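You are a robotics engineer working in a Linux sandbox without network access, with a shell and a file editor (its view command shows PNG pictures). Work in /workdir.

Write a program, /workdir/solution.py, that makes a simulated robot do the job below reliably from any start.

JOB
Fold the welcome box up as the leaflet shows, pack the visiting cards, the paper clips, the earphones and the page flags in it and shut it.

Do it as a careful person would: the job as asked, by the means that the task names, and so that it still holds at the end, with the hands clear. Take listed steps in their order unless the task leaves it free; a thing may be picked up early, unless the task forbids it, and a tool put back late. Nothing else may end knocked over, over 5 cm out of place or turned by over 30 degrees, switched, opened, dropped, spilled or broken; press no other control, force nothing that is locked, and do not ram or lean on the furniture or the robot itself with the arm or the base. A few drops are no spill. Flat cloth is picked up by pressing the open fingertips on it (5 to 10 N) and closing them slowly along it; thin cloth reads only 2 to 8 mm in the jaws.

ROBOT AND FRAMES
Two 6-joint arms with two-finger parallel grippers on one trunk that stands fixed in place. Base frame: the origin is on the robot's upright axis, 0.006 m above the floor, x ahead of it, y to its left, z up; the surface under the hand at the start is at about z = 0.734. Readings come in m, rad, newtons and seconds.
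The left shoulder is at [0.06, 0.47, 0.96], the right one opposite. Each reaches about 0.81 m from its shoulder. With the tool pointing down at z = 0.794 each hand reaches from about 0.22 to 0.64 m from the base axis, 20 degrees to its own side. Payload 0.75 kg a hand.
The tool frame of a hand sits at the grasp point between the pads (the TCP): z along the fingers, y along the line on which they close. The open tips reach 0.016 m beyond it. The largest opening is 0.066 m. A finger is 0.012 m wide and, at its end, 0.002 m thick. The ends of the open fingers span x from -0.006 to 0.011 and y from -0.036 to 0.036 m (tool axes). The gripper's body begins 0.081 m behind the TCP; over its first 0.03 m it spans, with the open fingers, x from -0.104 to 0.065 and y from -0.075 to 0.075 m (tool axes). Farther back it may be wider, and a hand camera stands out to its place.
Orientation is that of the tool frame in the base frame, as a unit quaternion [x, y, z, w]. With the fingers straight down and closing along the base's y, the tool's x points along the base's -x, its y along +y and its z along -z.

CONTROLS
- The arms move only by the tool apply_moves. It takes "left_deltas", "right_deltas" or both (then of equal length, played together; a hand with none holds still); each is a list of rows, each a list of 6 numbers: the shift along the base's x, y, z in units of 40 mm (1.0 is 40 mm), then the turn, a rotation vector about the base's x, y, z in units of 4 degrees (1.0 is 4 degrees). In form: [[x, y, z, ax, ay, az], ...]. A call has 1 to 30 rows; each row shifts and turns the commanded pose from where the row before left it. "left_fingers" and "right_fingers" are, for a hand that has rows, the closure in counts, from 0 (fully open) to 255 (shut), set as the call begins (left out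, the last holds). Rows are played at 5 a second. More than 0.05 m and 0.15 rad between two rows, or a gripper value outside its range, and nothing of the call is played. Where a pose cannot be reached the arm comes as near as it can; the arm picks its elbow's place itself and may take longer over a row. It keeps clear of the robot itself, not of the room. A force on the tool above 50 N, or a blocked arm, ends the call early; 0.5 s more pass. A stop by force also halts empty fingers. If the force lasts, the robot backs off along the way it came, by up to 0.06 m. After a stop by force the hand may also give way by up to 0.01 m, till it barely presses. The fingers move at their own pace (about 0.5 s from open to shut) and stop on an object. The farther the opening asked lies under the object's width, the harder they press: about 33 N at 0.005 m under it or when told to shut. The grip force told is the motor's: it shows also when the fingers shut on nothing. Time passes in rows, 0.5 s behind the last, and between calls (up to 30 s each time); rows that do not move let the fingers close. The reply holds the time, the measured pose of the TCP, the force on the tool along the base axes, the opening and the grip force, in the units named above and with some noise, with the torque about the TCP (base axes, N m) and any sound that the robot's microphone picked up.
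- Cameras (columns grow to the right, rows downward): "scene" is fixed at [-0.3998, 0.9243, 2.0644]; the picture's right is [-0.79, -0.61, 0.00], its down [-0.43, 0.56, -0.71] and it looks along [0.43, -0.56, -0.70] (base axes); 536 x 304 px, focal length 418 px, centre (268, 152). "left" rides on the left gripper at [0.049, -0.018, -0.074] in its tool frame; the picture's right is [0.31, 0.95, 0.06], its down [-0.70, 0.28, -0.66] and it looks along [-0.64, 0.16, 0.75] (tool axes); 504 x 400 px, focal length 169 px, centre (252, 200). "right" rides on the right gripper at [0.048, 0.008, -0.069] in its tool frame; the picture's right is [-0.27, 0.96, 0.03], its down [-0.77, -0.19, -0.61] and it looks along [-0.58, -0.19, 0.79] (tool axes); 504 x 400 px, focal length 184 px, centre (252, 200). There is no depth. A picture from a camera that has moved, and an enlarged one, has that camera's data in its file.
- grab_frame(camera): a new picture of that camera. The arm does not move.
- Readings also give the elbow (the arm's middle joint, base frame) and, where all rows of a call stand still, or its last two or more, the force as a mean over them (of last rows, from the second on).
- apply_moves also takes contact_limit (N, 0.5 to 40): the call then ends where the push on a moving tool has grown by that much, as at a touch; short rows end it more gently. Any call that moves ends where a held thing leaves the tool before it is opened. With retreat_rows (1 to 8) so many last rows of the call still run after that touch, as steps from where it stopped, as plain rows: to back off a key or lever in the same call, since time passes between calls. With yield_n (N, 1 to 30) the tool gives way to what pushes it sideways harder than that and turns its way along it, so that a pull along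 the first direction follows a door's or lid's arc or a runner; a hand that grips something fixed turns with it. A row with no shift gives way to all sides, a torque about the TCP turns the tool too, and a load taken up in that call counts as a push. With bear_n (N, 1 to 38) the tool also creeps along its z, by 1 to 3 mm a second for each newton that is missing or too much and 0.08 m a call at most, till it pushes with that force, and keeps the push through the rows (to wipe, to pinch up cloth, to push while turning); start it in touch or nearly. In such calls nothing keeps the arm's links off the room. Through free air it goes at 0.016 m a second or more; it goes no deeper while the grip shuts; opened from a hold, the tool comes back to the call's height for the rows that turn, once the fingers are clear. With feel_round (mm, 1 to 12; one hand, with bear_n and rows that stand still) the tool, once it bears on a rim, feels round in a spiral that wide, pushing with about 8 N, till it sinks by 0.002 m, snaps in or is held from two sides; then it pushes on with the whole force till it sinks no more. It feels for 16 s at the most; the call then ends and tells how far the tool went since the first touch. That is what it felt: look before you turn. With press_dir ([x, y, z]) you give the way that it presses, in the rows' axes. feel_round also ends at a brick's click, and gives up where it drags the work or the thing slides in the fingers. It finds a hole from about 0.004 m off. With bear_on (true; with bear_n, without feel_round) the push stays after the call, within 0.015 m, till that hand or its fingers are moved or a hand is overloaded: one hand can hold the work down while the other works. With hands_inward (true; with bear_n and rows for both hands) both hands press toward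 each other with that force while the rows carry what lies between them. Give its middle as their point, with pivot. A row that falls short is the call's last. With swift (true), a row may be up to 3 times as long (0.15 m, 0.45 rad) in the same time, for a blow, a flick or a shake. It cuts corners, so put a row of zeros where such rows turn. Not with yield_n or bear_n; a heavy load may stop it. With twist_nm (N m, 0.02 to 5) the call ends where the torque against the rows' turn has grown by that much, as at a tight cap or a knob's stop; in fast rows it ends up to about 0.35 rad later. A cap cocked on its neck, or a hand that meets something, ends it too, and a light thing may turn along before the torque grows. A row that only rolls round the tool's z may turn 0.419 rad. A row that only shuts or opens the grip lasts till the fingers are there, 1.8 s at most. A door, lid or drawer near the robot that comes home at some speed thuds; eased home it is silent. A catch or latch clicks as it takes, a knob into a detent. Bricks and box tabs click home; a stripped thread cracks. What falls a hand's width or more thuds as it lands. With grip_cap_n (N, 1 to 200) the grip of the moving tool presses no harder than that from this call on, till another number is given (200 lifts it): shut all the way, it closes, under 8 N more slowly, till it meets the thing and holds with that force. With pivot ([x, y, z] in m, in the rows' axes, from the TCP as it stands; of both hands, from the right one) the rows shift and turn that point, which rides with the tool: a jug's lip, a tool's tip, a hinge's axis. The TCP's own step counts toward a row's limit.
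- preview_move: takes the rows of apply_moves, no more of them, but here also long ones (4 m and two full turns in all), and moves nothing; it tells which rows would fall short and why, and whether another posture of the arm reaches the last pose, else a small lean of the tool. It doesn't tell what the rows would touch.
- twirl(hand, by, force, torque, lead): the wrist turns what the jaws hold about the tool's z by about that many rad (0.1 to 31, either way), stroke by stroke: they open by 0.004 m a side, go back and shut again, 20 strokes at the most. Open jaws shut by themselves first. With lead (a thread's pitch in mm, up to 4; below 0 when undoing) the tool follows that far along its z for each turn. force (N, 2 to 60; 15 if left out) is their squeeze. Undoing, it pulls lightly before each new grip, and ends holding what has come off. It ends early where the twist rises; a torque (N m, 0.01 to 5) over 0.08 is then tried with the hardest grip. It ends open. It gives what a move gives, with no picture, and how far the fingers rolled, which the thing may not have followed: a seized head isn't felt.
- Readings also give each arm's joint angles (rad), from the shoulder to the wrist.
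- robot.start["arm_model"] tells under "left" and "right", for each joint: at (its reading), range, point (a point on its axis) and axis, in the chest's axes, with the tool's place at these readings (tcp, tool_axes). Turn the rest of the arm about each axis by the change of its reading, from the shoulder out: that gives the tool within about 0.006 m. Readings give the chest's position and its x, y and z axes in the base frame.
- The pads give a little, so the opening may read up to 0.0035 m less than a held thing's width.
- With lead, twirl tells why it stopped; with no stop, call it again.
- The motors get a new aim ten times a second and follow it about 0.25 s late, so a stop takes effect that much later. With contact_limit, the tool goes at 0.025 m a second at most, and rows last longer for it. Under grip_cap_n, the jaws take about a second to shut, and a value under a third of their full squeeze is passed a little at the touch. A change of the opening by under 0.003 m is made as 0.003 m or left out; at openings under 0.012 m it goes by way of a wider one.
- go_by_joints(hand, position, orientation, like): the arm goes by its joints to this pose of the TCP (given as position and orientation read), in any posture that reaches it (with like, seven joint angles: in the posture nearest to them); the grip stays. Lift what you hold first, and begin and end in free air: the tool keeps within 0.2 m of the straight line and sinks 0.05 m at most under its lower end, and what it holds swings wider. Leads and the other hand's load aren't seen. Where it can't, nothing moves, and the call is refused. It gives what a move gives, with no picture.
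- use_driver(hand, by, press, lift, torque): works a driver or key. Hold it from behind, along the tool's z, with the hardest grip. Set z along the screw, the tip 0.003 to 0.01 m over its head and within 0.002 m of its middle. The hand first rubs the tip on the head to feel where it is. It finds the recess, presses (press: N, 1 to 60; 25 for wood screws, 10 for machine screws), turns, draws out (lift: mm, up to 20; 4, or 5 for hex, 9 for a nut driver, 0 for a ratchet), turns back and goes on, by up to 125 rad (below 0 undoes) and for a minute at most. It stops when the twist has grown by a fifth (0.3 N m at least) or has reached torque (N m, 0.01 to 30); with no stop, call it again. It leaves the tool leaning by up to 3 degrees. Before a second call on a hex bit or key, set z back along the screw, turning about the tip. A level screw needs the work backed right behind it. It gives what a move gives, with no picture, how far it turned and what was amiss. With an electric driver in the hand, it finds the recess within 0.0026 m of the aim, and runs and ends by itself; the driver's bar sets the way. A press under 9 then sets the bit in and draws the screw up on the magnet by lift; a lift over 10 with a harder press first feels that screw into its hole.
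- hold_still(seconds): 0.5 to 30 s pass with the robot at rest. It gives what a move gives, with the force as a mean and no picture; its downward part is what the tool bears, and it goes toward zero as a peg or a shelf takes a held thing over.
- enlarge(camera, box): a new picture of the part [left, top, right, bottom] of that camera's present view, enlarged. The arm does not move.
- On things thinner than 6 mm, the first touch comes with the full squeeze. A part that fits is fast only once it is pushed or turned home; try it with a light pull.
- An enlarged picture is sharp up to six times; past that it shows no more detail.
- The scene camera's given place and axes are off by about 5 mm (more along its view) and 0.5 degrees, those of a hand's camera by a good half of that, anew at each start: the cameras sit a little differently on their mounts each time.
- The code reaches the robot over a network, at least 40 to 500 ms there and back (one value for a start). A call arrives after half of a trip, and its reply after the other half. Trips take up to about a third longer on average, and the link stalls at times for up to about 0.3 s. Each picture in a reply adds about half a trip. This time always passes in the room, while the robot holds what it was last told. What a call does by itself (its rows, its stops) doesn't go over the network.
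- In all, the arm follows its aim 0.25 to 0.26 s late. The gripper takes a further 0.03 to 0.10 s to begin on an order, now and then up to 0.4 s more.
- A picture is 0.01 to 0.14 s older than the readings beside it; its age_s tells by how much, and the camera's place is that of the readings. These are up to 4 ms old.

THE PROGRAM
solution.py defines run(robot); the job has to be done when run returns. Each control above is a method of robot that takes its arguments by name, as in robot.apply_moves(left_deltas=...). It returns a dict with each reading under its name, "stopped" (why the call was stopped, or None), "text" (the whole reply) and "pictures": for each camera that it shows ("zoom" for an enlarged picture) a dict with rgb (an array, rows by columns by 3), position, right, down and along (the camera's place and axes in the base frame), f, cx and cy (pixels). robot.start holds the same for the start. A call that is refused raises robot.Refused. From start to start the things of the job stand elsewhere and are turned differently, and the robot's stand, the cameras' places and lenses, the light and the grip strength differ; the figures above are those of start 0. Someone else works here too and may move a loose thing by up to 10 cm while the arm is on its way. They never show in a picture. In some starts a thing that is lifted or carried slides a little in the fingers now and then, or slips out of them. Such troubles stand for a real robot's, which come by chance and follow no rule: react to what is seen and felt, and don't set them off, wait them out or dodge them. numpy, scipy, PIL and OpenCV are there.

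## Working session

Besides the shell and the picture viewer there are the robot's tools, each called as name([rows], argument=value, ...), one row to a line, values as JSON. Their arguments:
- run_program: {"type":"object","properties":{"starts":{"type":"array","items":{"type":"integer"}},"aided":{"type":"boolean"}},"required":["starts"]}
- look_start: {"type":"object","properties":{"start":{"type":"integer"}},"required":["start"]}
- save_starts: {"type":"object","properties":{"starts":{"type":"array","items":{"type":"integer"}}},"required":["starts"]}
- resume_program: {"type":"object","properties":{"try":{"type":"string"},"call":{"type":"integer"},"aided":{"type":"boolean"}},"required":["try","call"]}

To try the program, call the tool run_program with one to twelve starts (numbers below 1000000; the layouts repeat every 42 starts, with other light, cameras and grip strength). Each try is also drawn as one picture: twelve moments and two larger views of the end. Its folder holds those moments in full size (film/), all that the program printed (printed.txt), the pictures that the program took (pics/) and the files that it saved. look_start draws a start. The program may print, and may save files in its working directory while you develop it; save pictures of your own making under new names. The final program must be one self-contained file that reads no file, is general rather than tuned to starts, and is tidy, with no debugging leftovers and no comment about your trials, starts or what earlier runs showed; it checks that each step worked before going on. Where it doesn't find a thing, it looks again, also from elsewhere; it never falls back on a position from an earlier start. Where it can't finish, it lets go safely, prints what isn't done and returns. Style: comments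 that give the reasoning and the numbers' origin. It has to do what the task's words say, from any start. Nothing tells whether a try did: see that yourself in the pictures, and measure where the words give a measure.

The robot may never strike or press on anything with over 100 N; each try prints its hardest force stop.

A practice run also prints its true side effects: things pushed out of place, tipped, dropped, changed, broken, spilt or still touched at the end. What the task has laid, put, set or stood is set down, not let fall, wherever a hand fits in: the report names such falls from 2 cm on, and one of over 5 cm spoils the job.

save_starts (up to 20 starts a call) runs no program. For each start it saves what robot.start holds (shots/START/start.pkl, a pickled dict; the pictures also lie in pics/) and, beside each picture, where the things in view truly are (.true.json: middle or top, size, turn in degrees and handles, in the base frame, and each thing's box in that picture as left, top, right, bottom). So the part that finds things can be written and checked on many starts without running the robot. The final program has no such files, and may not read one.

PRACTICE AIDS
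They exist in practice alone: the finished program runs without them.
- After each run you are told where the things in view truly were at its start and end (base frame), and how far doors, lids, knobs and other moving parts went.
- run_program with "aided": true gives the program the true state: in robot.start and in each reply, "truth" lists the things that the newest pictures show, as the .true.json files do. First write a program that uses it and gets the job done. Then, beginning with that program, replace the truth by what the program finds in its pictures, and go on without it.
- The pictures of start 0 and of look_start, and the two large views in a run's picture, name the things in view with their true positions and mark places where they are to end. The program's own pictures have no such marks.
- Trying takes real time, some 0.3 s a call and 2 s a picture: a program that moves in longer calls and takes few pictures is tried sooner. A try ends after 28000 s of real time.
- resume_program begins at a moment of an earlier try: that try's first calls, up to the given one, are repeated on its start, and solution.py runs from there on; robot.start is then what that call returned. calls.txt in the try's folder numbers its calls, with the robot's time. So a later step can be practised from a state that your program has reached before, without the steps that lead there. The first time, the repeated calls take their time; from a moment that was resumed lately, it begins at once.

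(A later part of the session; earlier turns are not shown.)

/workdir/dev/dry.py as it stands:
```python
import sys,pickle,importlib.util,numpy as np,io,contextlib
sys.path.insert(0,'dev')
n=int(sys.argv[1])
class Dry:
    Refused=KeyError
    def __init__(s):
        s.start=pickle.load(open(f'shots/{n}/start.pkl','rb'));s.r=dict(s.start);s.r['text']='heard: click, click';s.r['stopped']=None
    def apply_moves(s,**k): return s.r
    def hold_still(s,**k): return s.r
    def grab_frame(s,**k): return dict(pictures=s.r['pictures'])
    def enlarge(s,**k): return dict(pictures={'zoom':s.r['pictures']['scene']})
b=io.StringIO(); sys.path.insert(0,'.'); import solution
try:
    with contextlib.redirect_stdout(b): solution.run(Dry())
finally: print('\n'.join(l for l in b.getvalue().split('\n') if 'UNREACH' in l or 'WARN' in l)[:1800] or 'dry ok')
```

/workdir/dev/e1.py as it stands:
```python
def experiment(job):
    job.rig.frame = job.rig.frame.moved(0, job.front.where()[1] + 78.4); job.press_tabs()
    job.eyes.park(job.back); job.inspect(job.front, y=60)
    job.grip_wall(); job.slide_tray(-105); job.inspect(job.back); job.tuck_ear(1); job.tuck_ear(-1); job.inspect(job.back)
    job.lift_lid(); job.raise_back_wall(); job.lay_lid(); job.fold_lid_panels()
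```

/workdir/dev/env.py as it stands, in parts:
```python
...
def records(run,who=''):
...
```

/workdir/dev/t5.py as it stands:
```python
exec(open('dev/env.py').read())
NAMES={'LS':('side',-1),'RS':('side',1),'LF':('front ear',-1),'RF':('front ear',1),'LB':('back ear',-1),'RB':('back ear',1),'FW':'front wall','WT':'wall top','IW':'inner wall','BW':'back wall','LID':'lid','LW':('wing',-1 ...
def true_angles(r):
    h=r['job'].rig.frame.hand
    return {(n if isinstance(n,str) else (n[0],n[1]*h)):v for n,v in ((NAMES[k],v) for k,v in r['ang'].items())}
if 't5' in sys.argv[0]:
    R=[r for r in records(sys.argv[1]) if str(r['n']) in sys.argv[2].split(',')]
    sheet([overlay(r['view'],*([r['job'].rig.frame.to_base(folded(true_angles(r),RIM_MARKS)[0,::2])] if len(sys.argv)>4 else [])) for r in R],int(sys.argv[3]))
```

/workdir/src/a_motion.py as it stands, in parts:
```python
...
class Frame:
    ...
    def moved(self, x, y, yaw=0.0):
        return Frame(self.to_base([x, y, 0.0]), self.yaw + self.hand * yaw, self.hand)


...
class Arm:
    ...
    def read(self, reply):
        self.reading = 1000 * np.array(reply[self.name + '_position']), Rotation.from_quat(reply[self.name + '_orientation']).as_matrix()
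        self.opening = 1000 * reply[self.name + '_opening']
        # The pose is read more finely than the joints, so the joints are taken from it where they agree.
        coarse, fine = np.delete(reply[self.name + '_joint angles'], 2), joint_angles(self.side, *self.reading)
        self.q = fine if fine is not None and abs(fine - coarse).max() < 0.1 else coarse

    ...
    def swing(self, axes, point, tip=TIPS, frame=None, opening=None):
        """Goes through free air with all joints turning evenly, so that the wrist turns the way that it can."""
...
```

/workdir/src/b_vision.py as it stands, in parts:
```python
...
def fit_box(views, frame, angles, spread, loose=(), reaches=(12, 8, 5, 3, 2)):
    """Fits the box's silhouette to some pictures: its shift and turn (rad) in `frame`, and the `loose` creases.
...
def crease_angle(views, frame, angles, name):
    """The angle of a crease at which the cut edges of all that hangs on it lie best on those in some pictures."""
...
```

```bash
cd /workdir
cat > dev/t6.py <<'E'
exec(open('dev/t5.py').read())
INV={v:k for k,v in NAMES.items()}
R=records(sys.argv[1],'inspect')
for r0,r in zip(R[::2],R[1::2]):
    A=true_angles(r);v=[r0['view'],r['view']];f=r['job'].rig.frame
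    fit=fit_box(v,f,A,[8,8,.5,.002,.002,.05]);f=f.moved(*fit.shift[:2],np.degrees(fit.swing[2]));o=[]
    for n in [NAMES[k] for k in sys.argv[2].split(',')]:
        a,s=crease_angle(v,f,A,n);t=np.arange(-30,120);o.append('%s %d/%d %.2f/%.2f'%(INV[n],a,A.get(n,0),s.max(),s[abs(t-a)>15].max()))
    print(r['n'],fit.points,' | '.join(o))
E
python3 dev/t6.py 059_start14 LS,RS,LF,RF,FW,WT;python3 dev/t6.py 060_start14 LB,RB,LW,RW,FL,BW; python3 dev/t5.py 060_start14 373,400,434,478,501,524 3
```

```text
281 292 LS 77/76 0.89/0.38 | RS 75/76 1.14/0.61 | LF 74/75 1.36/0.70 | RF 75/76 1.85/0.96 | FW 2/0 1.04/0.93 | WT 5/0 1.18/0.93
296 300 LS 77/76 0.90/0.37 | RS 75/76 1.15/0.61 | LF 74/75 1.43/0.73 | RF 76/76 1.89/0.98 | FW 1/0 0.88/0.77 | WT 14/12 0.91/0.57
314 332 LS 77/76 0.93/0.40 | RS 77/76 1.36/0.68 | LF 74/75 1.41/0.65 | RF 76/76 1.85/0.93 | FW 7/6 0.80/0.77 | WT 12/13 0.83/0.58
378 391 LS 89/91 0.68/0.20 | RS 90/90 0.82/0.38 | LF 95/89 0.77/0.40 | RF 95/89 0.82/0.66 | FW 89/89 1.10/0.65 | WT 94/80 1.11/0.94
374 357 LB 85/83 1.00/0.32 | RB 82/82 0.78/0.30 | LW -3/0 0.12/0.03 | RW 1/0 1.17/0.44 | FL 1/0 1.07/0.75 | BW 1/0 0.42/0.11
385 442 LB 81/83 1.32/0.90 | RB 81/82 1.33/0.91 | LW 8/0 0.92/0.36 | RW 1/0 1.13/0.57 | FL 4/0 1.78/1.18 | BW 1/0 0.76/0.34
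401 445 LB 87/90 1.37/1.03 | RB 87/89 1.23/0.91 | LW -2/0 1.01/0.79 | RW -1/0 1.13/0.55 | FL 0/0 1.85/1.18 | BW 1/0 0.79/0.37
453 331 LB -2/90 0.74/0.32 | RB 4/89 0.25/0.07 | LW -4/0 0.98/0.65 | RW -1/0 1.81/0.75 | FL 0/1 1.99/1.34 | BW 2/0 0.83/0.14
479 310 LB -1/90 0.89/0.28 | RB 3/89 0.30/0.11 | LW -4/0 0.89/0.52 | RW 100/97 1.59/1.20 | FL 0/1 1.99/1.34 | BW 2/0 0.96/0.15
502 374 LB -1/90 0.88/0.27 | RB 3/89 0.21/0.02 | LW -3/5 0.97/0.88 | RW 99/97 1.86/1.16 | FL -2/1 2.00/1.58 | BW 1/0 0.96/0.23
525 374 LB -1/90 0.92/0.26 | RB 3/89 0.24/0.01 | LW 38/39 1.02/0.41 | RW 99/97 1.90/1.18 | FL -1/1 2.00/1.63 | BW 1/0 1.00/0.24
540 373 LB -1/90 0.87/0.23 | RB 3/89 0.24/0.01 | LW 38/39 1.03/0.44 | RW 100/97 2.00/1.29 | FL -2/1 2.00/1.59 | BW 1/1 1.05/0.24
555 376 LB -1/90 0.87/0.22 | RB 2/89 0.24/0.06 | LW 38/39 1.01/0.41 | RW 98/97 1.79/1.15 | FL -2/1 1.99/1.56 | BW 1/1 0.99/0.23
570 369 LB -1/90 0.88/0.19 | RB 3/89 0.24/0.03 | LW 39/39 0.98/0.40 | RW 99/97 1.89/1.13 | FL -2/1 2.00/1.61 | BW 1/1 1.01/0.24
```

View /workdir/pics/m.png

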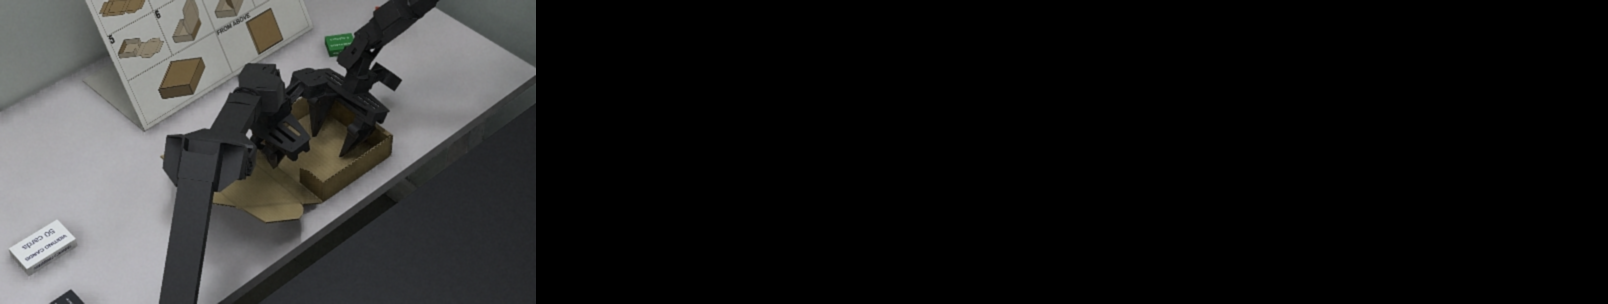

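```bash
cd /workdir && wc -l src/*.py dev/*.py && cat mk.sh l.sh && cat src/a_motion.py
```

```text
   378 src/a_motion.py
   289 src/b_vision.py
    93 src/c_eyes.py
   376 src/d_fold.py
   140 src/e_pack.py
    60 dev/calfit.py
    39 dev/calmodel.py
    11 dev/calq.py
    26 dev/col.py
    15 dev/dry.py
     5 dev/e1.py
    14 dev/e2.py
    20 dev/e_cal.py
    20 dev/e_fr.py
    12 dev/e_shut.py
    33 dev/env.py
    23 dev/fr.py
    12 dev/geom.py
   140 dev/harness.py
    18 dev/lay.py
    87 dev/lib0.py
   182 dev/lib1.py
    68 dev/steps.py
    18 dev/stiff.py
    10 dev/t1.py
    13 dev/t2.py
    10 dev/t3.py
    17 dev/t4.py
     8 dev/t5.py
     9 dev/t6.py
    14 dev/util.py
  2160 total
# usage: mk.sh start [run call]   builds solution.py from src + harness + dev/e1.py
python3 - "$@" <<'P'
import sys,pickle,glob
a=sys.argv
st=pickle.load(open(glob.glob('runs/%s_start%s/state.pkl'%(a[2],a[1]))[0],'rb'))[0][int(a[3])] if len(a)>2 else None
open('solution.py','w').write(''.join(open(f).read() for f in sorted(glob.glob('src/*.py')))+'STATE=%r\nCALL=%d\n'%(st,int(a[3]) if st else 0)+open('dev/harness.py').read()+open('dev/e1.py').read())
P
python3 dev/dry.py $1 2>&1 | tail -n 14 | cut -c1-200
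# usage: l.sh from to [run]   lines of the newest log (without settling and looking)
d=${3:+runs/$3/}; d=${d:-$(ls -d runs/*/ | tail -n 1)}; awk -v a=$1 -v b=$2 '$1>=a && $1<=b' ${d}log.txt | grep -v "settle\|grab_frame\|inspect L\|inspect R\|park.visit" | sed 's/experiment\.//; s/^\([0-9]*\) [a-z_]*\./\1 /; s/  */ /g' | cut -c1-170
from collections import namedtuple

import cv2
import numpy as np
from scipy import ndimage, optimize
from scipy.spatial.transform import Rotation

# ======================================================================== geometry
# Lengths are in mm, angles in degrees and forces in N; only joint angles are in rad.

EX, EY, EZ = np.eye(3)
ZERO = np.zeros(3)
norm = np.linalg.norm


class Trouble(Exception):
    """A step has not worked."""


def unit(vector):
    return np.asarray(vector, float) / norm(vector)


def sin(degrees):
    return np.sin(np.radians(degrees))


def cos(degrees):
    return np.cos(np.radians(degrees))


def spin(vector):
    """The matrix of a rotation vector (rad)."""
    return cv2.Rodrigues(np.asarray(vector, float))[0]


def spin_of(matrix):
    return Rotation.from_matrix(matrix).as_rotvec()


def turn(axis, degrees):
    return spin(unit(axis) * np.radians(degrees))


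def tool(heading, lean_x=0.0, lean_y=0.0):
    """Tool axes: fingers down, tool x toward `heading`, then the hand leaned toward +y and +x."""
    return turn(EY, lean_x) @ turn(EX, -lean_y) @ turn(EZ, heading) @ np.diag([1.0, -1.0, -1.0])


def camera_pose(picture):
    axes = np.transpose([picture[name] for name in ('right', 'down', 'along')])
    return 1000 * np.array(picture['position']), spin(spin_of(axes))


class Frame:
    """A level frame. With `hand` = -1 it is a mirror image, so one set of moves serves both ways round."""

    def __init__(self, origin=ZERO, yaw=0.0, hand=1):
        self.origin, self.yaw, self.hand = np.array(origin, float), yaw, hand
        self.mirror = np.diag([1.0, hand, 1.0])
        self.axes = turn(EZ, yaw) @ self.mirror

    def to_base(self, points):
        return self.origin + np.asarray(points, float) @ self.axes.T

    def from_base(self, points):
        return (points - self.origin) @ self.axes

    def tool_to_base(self, axes):
        return self.axes @ axes @ self.mirror

    def moved(self, x, y, yaw=0.0):
        return Frame(self.to_base([x, y, 0.0]), self.yaw + self.hand * yaw, self.hand)


# ======================================================================== the arms

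# Link lengths and joint ranges as in robot.start["arm_model"]; the two arms are mirror images.
SHOULDER = np.array([60.0, -470.0, 960.0])
UPPER_ARM, FOREARM, HAND = np.array([60.0, 0.0, 300.0]), 300.0, 199.7
# Each joint acts as a spring (N m / rad) with dry friction. SAG is how far the arm's weight pulls a
# joint from its command (rad / N m), FRICTION how far the command must lead before the joint moves
# (rad, plus a part that grows with the load). All are the slopes of reading against command.
STIFFNESS = np.array([80.0, 265.0, 227.0, 78.0, 37.0, 10.4])
SAG = np.array([0.0, 2.25, 2.7, 24.0, 10.0, 0.0]) / 1000
FRICTION = np.array([5.2, 3.0, 4.0, 2.1, 1.8, 4.9]) / 1000
LOAD_FRICTION = np.array([0.0, 1.2, 1.2, 0.0, 0.0, 0.0]) / 1000
WIDE = 66.0                   # the largest opening
TIPS = (2.0, 0.0, 16.0)       # the middle between the fingertips, in tool axes


class Posture:
    """Forward kinematics of one arm (side +1 is the left), with the torques of its own weight."""

    def __init__(self, side, q):
        waist = spin(EZ * q[0])
        upper = waist @ spin(EY * q[1])
        fore = upper @ spin(EY * (q[2] - np.pi / 2))
        rolled = fore @ spin(EX * q[3])
        bent = rolled @ spin(EY * q[4])
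        elbow = SHOULDER + upper @ UPPER_ARM
        wrist = elbow + FOREARM * fore[:, 0]
        tcp = wrist + HAND * bent[:, 0]
        mirror = np.diag([1.0, -side, 1.0])
        self.tcp = mirror @ tcp
        self.axes = mirror @ bent @ spin(EX * q[5]) @ spin(EY * np.pi / 2) @ mirror
        self.joint_axes = -side * np.array([EZ, waist[:, 1], waist[:, 1], fore[:, 0], rolled[:, 1], bent[:, 0]]) @ mirror
        self.joint_points = np.array([SHOULDER, SHOULDER, elbow, wrist, wrist, wrist]) @ mirror
        # Upper arm, forearm and hand as point masses (kg); each loads the joints before it.
        masses = (((SHOULDER + elbow) / 2, 0.8, 2), (elbow + 0.45 * (wrist - elbow), 1.1, 3), (wrist + 0.42 * (tcp - wrist), 0.8, 6))
        self.weight = sum(-9.81 * kg * self.levers(mirror @ at)[:, 2] * (np.arange(6) < joints) for at, kg, joints in masses)

    def levers(self, point):
        """How `point` moves for a turn of each joint (m / rad), and so each joint's torque per N there."""
        return np.cross(self.joint_axes, point - self.joint_points) / 1000


def joint_angles(side, tcp, axes):
    """Inverse kinematics with the elbow up and the wrist bent down; None if out of reach."""
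    mirror = np.diag([1.0, -side, 1.0])
    axes = mirror @ axes @ mirror
    wrist = mirror @ tcp - HAND * axes[:, 2] - SHOULDER
    a, b, d = norm(UPPER_ARM), FOREARM, norm(wrist)
    if not abs(a - b) < d < a + b:
        return None
    waist, rise = np.arctan2(wrist[1], wrist[0]), np.arcsin(wrist[2] / d)
    shoulder = np.arctan2(UPPER_ARM[2], UPPER_ARM[0]) - rise - np.arccos((a * a + d * d - b * b) / (2 * a * d))
    slope = rise - np.arccos((b * b + d * d - a * a) / (2 * b * d))
    m = (spin(EZ * waist) @ spin(-EY * slope)).T @ axes @ spin(-EY * np.pi / 2)
    return np.array([waist, shoulder, np.pi / 2 - slope - shoulder,
                     np.arctan2(m[1, 0], -m[2, 0]), np.arccos(min(m[0, 0], 1.0)), np.arctan2(m[0, 1], m[0, 2])])


def strain(side, tcp, axes):
    """How awkward a pose is: 0 if easy; from 1 on, the elbow or the wrist is nearly straight or a joint at its end."""
    q = joint_angles(side, tcp, axes)
    if q is None:
        return 99.0
    excess = np.array([(1.0 - q[2]) / 0.5, (0.7 - q[4]) / 0.4, (abs(q[3]) - 2.0) / 0.9, (abs(q[5]) - 2.5) / 0.4]).clip(0)
    return (excess ** 2 + excess ** 6).sum() / 2


# A place on a path, in the box's frame: the tool point `tip` is to be at `point` and to press with `force`.
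Aim = namedtuple('Aim', 'point axes tip force', defaults=(TIPS, ZERO))


class Arm:
    """One arm: where it truly is, and which commands take it to an aim with a given force.

    The joints are too soft to be told a pose and believed. Every command is therefore the wanted
    joint angles plus the stretch that weight, friction and the wanted force will take from them.
    """

    def __init__(self, rig, name, side):
        self.rig, self.name, self.side = rig, name, side
        # Errors of the readings, found by calibrate(): joint zeros (rad), the joints' unread give
        # under load (rad / N m), the shoulder's place (mm), and the camera's seat (mm, rad).
        self.zero, self.give, self.shift, self.seat = np.zeros(6), np.zeros(6), np.zeros(3), np.zeros(6)
        self.read(rig.robot.start)
        (tcp, axes), camera = self.reading, camera_pose(rig.robot.start['pictures'][name])
        self.mount = (camera[0] - tcp) @ axes, axes.T @ camera[1]
        self.sent = self.resting_command()[0], tool(180)     # it starts with a command to point straight down
        self.tip, self.way = np.array(TIPS), np.zeros(6)
        self.aim_here()

    def read(self, reply):
        self.reading = 1000 * np.array(reply[self.name + '_position']), Rotation.from_quat(reply[self.name + '_orientation']).as_matrix()
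        self.opening = 1000 * reply[self.name + '_opening']
        # The pose is read more finely than the joints, so the joints are taken from it where they agree.
        coarse, fine = np.delete(reply[self.name + '_joint angles'], 2), joint_angles(self.side, *self.reading)
        self.q = fine if fine is not None and abs(fine - coarse).max() < 0.1 else coarse

    def true_pose(self, q=None):
        q = self.q if q is None else q
        posture = Posture(self.side, q + self.zero + self.give * Posture(self.side, q).weight)
        return posture.tcp + self.shift, posture.axes

    def resting_command(self):
        """The command under which the arm stays where it is, as at the start and after a stop."""
        posture = Posture(self.side, self.q - SAG * Posture(self.side, self.q).weight)
        return posture.tcp, posture.axes

    def aim_here(self):
        (self.tcp, self.axes), self.force, self.q_aim = self.true_pose(), ZERO, self.q

    def where(self):
        """The true place, in the box's frame, of the tool point that was last aimed with."""
        tcp, axes = self.true_pose()
        return self.rig.frame.from_base(tcp + axes @ self.tip)

    def lag(self):
        return self.aim().point - self.where()

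    def aim(self):
        frame = self.rig.frame
        return Aim(frame.from_base(self.tcp + self.axes @ self.tip), frame.axes.T @ self.axes @ frame.mirror,
                   frame.mirror @ self.tip, self.force @ frame.axes)

    def command(self, way=1.0):
        """The pose to send so that the arm comes to its aim; `way` scales the lead against friction."""
        posture = Posture(self.side, self.q_aim)
        friction = (FRICTION + LOAD_FRICTION * abs(posture.weight)) * self.way * way
        push = posture.levers(posture.tcp + posture.axes @ self.tip) @ self.force / STIFFNESS
        stretched = Posture(self.side, self.q_aim - SAG * posture.weight + friction + push)
        return stretched.tcp, stretched.axes

    def follow(self, aims, step=30.0, opening=None, **options):
        self.rig.follow({self: aims}, step, {} if opening is None else {self: opening}, **options)

    def leg(self, aim, step, frame):
        """The straight way to an aim: how many rows it needs, and a function that aims at a part of it."""
        self.tip = frame.mirror @ aim.tip
        point, axes, force = self.tcp + self.axes @ self.tip, self.axes, self.force
        shift, change = frame.to_base(aim.point) - point, frame.axes @ aim.force - force
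        swing = spin_of(frame.tool_to_base(aim.axes) @ axes.T)
        # 0.1 rad and 3 N a row leave room under the robot's limits for the added stretch.
        rows = int(np.ceil(max(norm(shift) / step, norm(swing) / 0.1, norm(change) / 3.0, 1)))
        return rows, lambda part: self.set_aim(point + part * shift, spin(part * swing) @ axes, force + part * change)

    def set_aim(self, point, axes, force):
        tcp = point - axes @ self.tip
        q = joint_angles(self.side, tcp - self.shift, axes)
        if q is None:
            raise Trouble('the %s arm cannot reach that far' % self.name)
        q = q - self.zero - self.give * Posture(self.side, q).weight
        # The lead against friction changes sides once a joint has gone back by an encoder step (1.5 mrad).
        self.way = np.clip(self.way + (q - self.q_aim) / 0.0008, -1, 1)
        self.tcp, self.axes, self.force, self.q_aim = tcp, axes, force, q

    def go(self, axes, *points, tip=TIPS, force=ZERO, **options):
        self.follow([Aim(point, axes, tip, force) for point in points], **options)

    def swing(self, axes, point, tip=TIPS, frame=None, opening=None):
        """Goes through free air with all joints turning evenly, so that the wrist turns the way that it can."""
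        frame = frame or self.rig.frame
        axes, tip = frame.tool_to_base(axes), frame.mirror @ tip
        goal = joint_angles(self.side, frame.to_base(point) - axes @ tip, axes)
        if goal is None:
            raise Trouble('the %s arm cannot reach that far' % self.name)
        postures = [Posture(self.side, q) for q in np.linspace(joint_angles(self.side, self.tcp, self.axes), goal, 5)[[1, 2, 3, 4, 4, 4]]]
        self.follow([Aim(posture.tcp + posture.axes @ tip, posture.axes, tip) for posture in postures], 45, opening, frame=Frame())

    def nudge(self, *shifts, force=None, **options):
        """Goes through shifts that count from the present aim."""
        aim = self.aim()
        force = aim.force if force is None else force
        self.follow([aim._replace(point=aim.point + shift, force=force) for shift in shifts], **options)

    def settle(self, within=2.0):
        """In free air: shakes the friction out of the joints and trims away the error that is left.

        The robot's own commanded pose cannot be read, and it creeps by a mm or so in every long move.
        """
        for _ in range(4):
            self.way = np.where(self.way < 0, -1.0, 1.0)
            self.rig.play({self: [self.command(way) for way in (-0.9, -0.9, 1.0, 1.0)]})
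            wanted = Posture(self.side, self.q_aim)
            miss, twist = self.reading[0] - wanted.tcp, spin_of(self.reading[1] @ wanted.axes.T)
            # About 1 mm of a miss is the grain of encoders and motors, so small misses are trimmed by half only.
            gain = 0.5 if norm(miss) < 4 else 0.9
            self.sent = self.sent[0] + gain * miss, spin(0.5 * twist) @ self.sent[1]
            if norm(miss) < within:
                break

    def touch(self, direction=-EZ, reach=8.0):
        """From about 6 mm before a surface, goes on until the tip stays behind its aim; tells whether it did."""
        direction = unit(direction)
        self.nudge(9 * direction, step=2.0)
        for _ in range(int(reach / 2)):
            if self.lag() @ direction > 2.0:
                return True
            self.nudge(2 * direction, step=1.0)
        return False

    def press(self, force):
        """Presses with this force from where the tip is. No joint moves, so friction opposes the change of force."""
        point, change = self.rig.frame.to_base(self.where()), self.rig.frame.axes @ force - self.force
        self.set_aim(point, self.axes, self.force)
        self.way = np.clip(Posture(self.side, self.q).levers(point) @ change / (STIFFNESS * FRICTION), -1, 1)
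        self.nudge(ZERO, force=np.array(force, float))

    def give_way(self, directions, limit=12.0):
        """Lets the aim follow the tip along these directions, so that the force there is the one asked."""
        free, gone = np.array([unit(d) for d in directions]), ZERO
        for _ in range(7):
            lag = -free.T @ free @ self.lag()
            gone = gone + lag
            if norm(lag) < 0.7 or norm(gone) > limit:
                break
            self.nudge(lag)
        return norm(gone) <= limit

    def insist(self, directions, most, within=1.5):
        """Raises the force along these directions, to `most` at most, until the tip is at its aim."""
        free = np.array([unit(d) for d in directions])
        for _ in range(6):
            aim = self.aim()
            miss = free @ self.lag()
            if norm(miss) < within:
                return True
            levers = Posture(self.side, self.q_aim).levers(self.tcp + self.axes @ self.tip) @ self.rig.frame.axes
            more = free @ np.linalg.inv(levers.T @ (levers / STIFFNESS[:, None])) @ free.T @ miss / 1000
            # Less than 1 N more is lost in friction; more than 3 N at once may overshoot.
            old = free @ aim.force
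            new = old + more * np.clip(norm(more), 1.0, 3.0) / norm(more)
            if norm(new) > most:
                if norm(old) > most - 0.1:
                    break
                new *= most / norm(new)
            self.nudge(ZERO, force=aim.force + free.T @ (new - old))
        return False


class Rig:
    """The robot: both arms, the frame that they work in, and the arm that holds the box down."""

    def __init__(self, robot):
        self.robot, self.frame, self.holder, self.sounds = robot, Frame(), None, []
        self.arms = Arm(self, 'left', 1), Arm(self, 'right', -1)

    def take(self, reply):
        for arm in self.arms:
            arm.read(reply)
        for line in reply['text'].splitlines():
            if line.startswith('heard:'):
                self.sounds += line[6:].replace(',', ' ').split()

    def wait(self, seconds):
        self.take(self.robot.hold_still(seconds=seconds))

    def follow(self, paths, step=30.0, openings=None, frame=None, **options):
        """Takes some arms through equally many aims each, together, `step` mm a row at most."""
        rows = {arm: [] for arm in [*paths, self.holder] if arm}
        for aims in zip(*paths.values()):
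            legs = [arm.leg(aim, step, frame or self.frame) for arm, aim in zip(paths, aims)]
            count = max(length for length, _ in legs)
            for part in np.arange(1, count + 1) / count:
                for _, aim_at in legs:
                    aim_at(part)
                if self.holder and self.holder not in paths:
                    # The holding arm is as soft as the pushing one: it has to push back, or the box wanders.
                    self.holder.force = np.append(-0.8 * next(iter(paths)).force[:2], self.holder.force[2])
                for arm in rows:
                    rows[arm].append(arm.command())
        self.play(rows, openings, **options)

    def play(self, rows, openings=None, **options):
        """Sends a list of commanded poses for each of some arms, 30 rows a call."""
        fingers = {arm.name + '_fingers': int(round(255 * (1 - np.clip(width / WIDE, 0, 1)))) for arm, width in (openings or {}).items()}
        poses, restarts = list(zip(*rows.values())), 0
        while poses:
            steps, reached = [], []
            while len(reached) < len(poses) and len(steps) < 30:
                goal = poses[len(reached)]
                moves = [(tcp - arm.sent[0], spin_of(axes @ arm.sent[1].T)) for arm, (tcp, axes) in zip(rows, goal)]
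                # A row may be 50 mm and 0.15 rad long; a longer way is gone in parts.
                parts = np.ceil(max(max(norm(shift) / 48, norm(swing) / 0.145, 1) for shift, swing in moves))
                steps.append([np.append(shift / 40, np.degrees(swing) / 4) / parts for shift, swing in moves])
                for arm, (shift, swing) in zip(rows, moves):
                    arm.sent = arm.sent[0] + shift / parts, spin(swing / parts) @ arm.sent[1]
                if parts == 1:
                    reached.append(len(steps))
            deltas = {arm.name + '_deltas': [step[i].tolist() for step in steps] for i, arm in enumerate(rows)}
            reply = self.robot.apply_moves(**deltas, **fingers, **options)
            self.take(reply)
            done, stop = len(reached), reply['stopped']
            if stop:
                for arm in rows:
                    arm.sent = arm.resting_command()
                restarts += 1
                if 'left the tool' not in stop or restarts > 4:
                    for arm in rows:
                        arm.aim_here()
                    raise Trouble(stop)
                # Card that springs from between the fingers also counts as a lost load: just go on.
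                row = int(stop.split('row ')[1].split()[0])
                done = sum(end < row for end in reached)
            poses = poses[done:]
```

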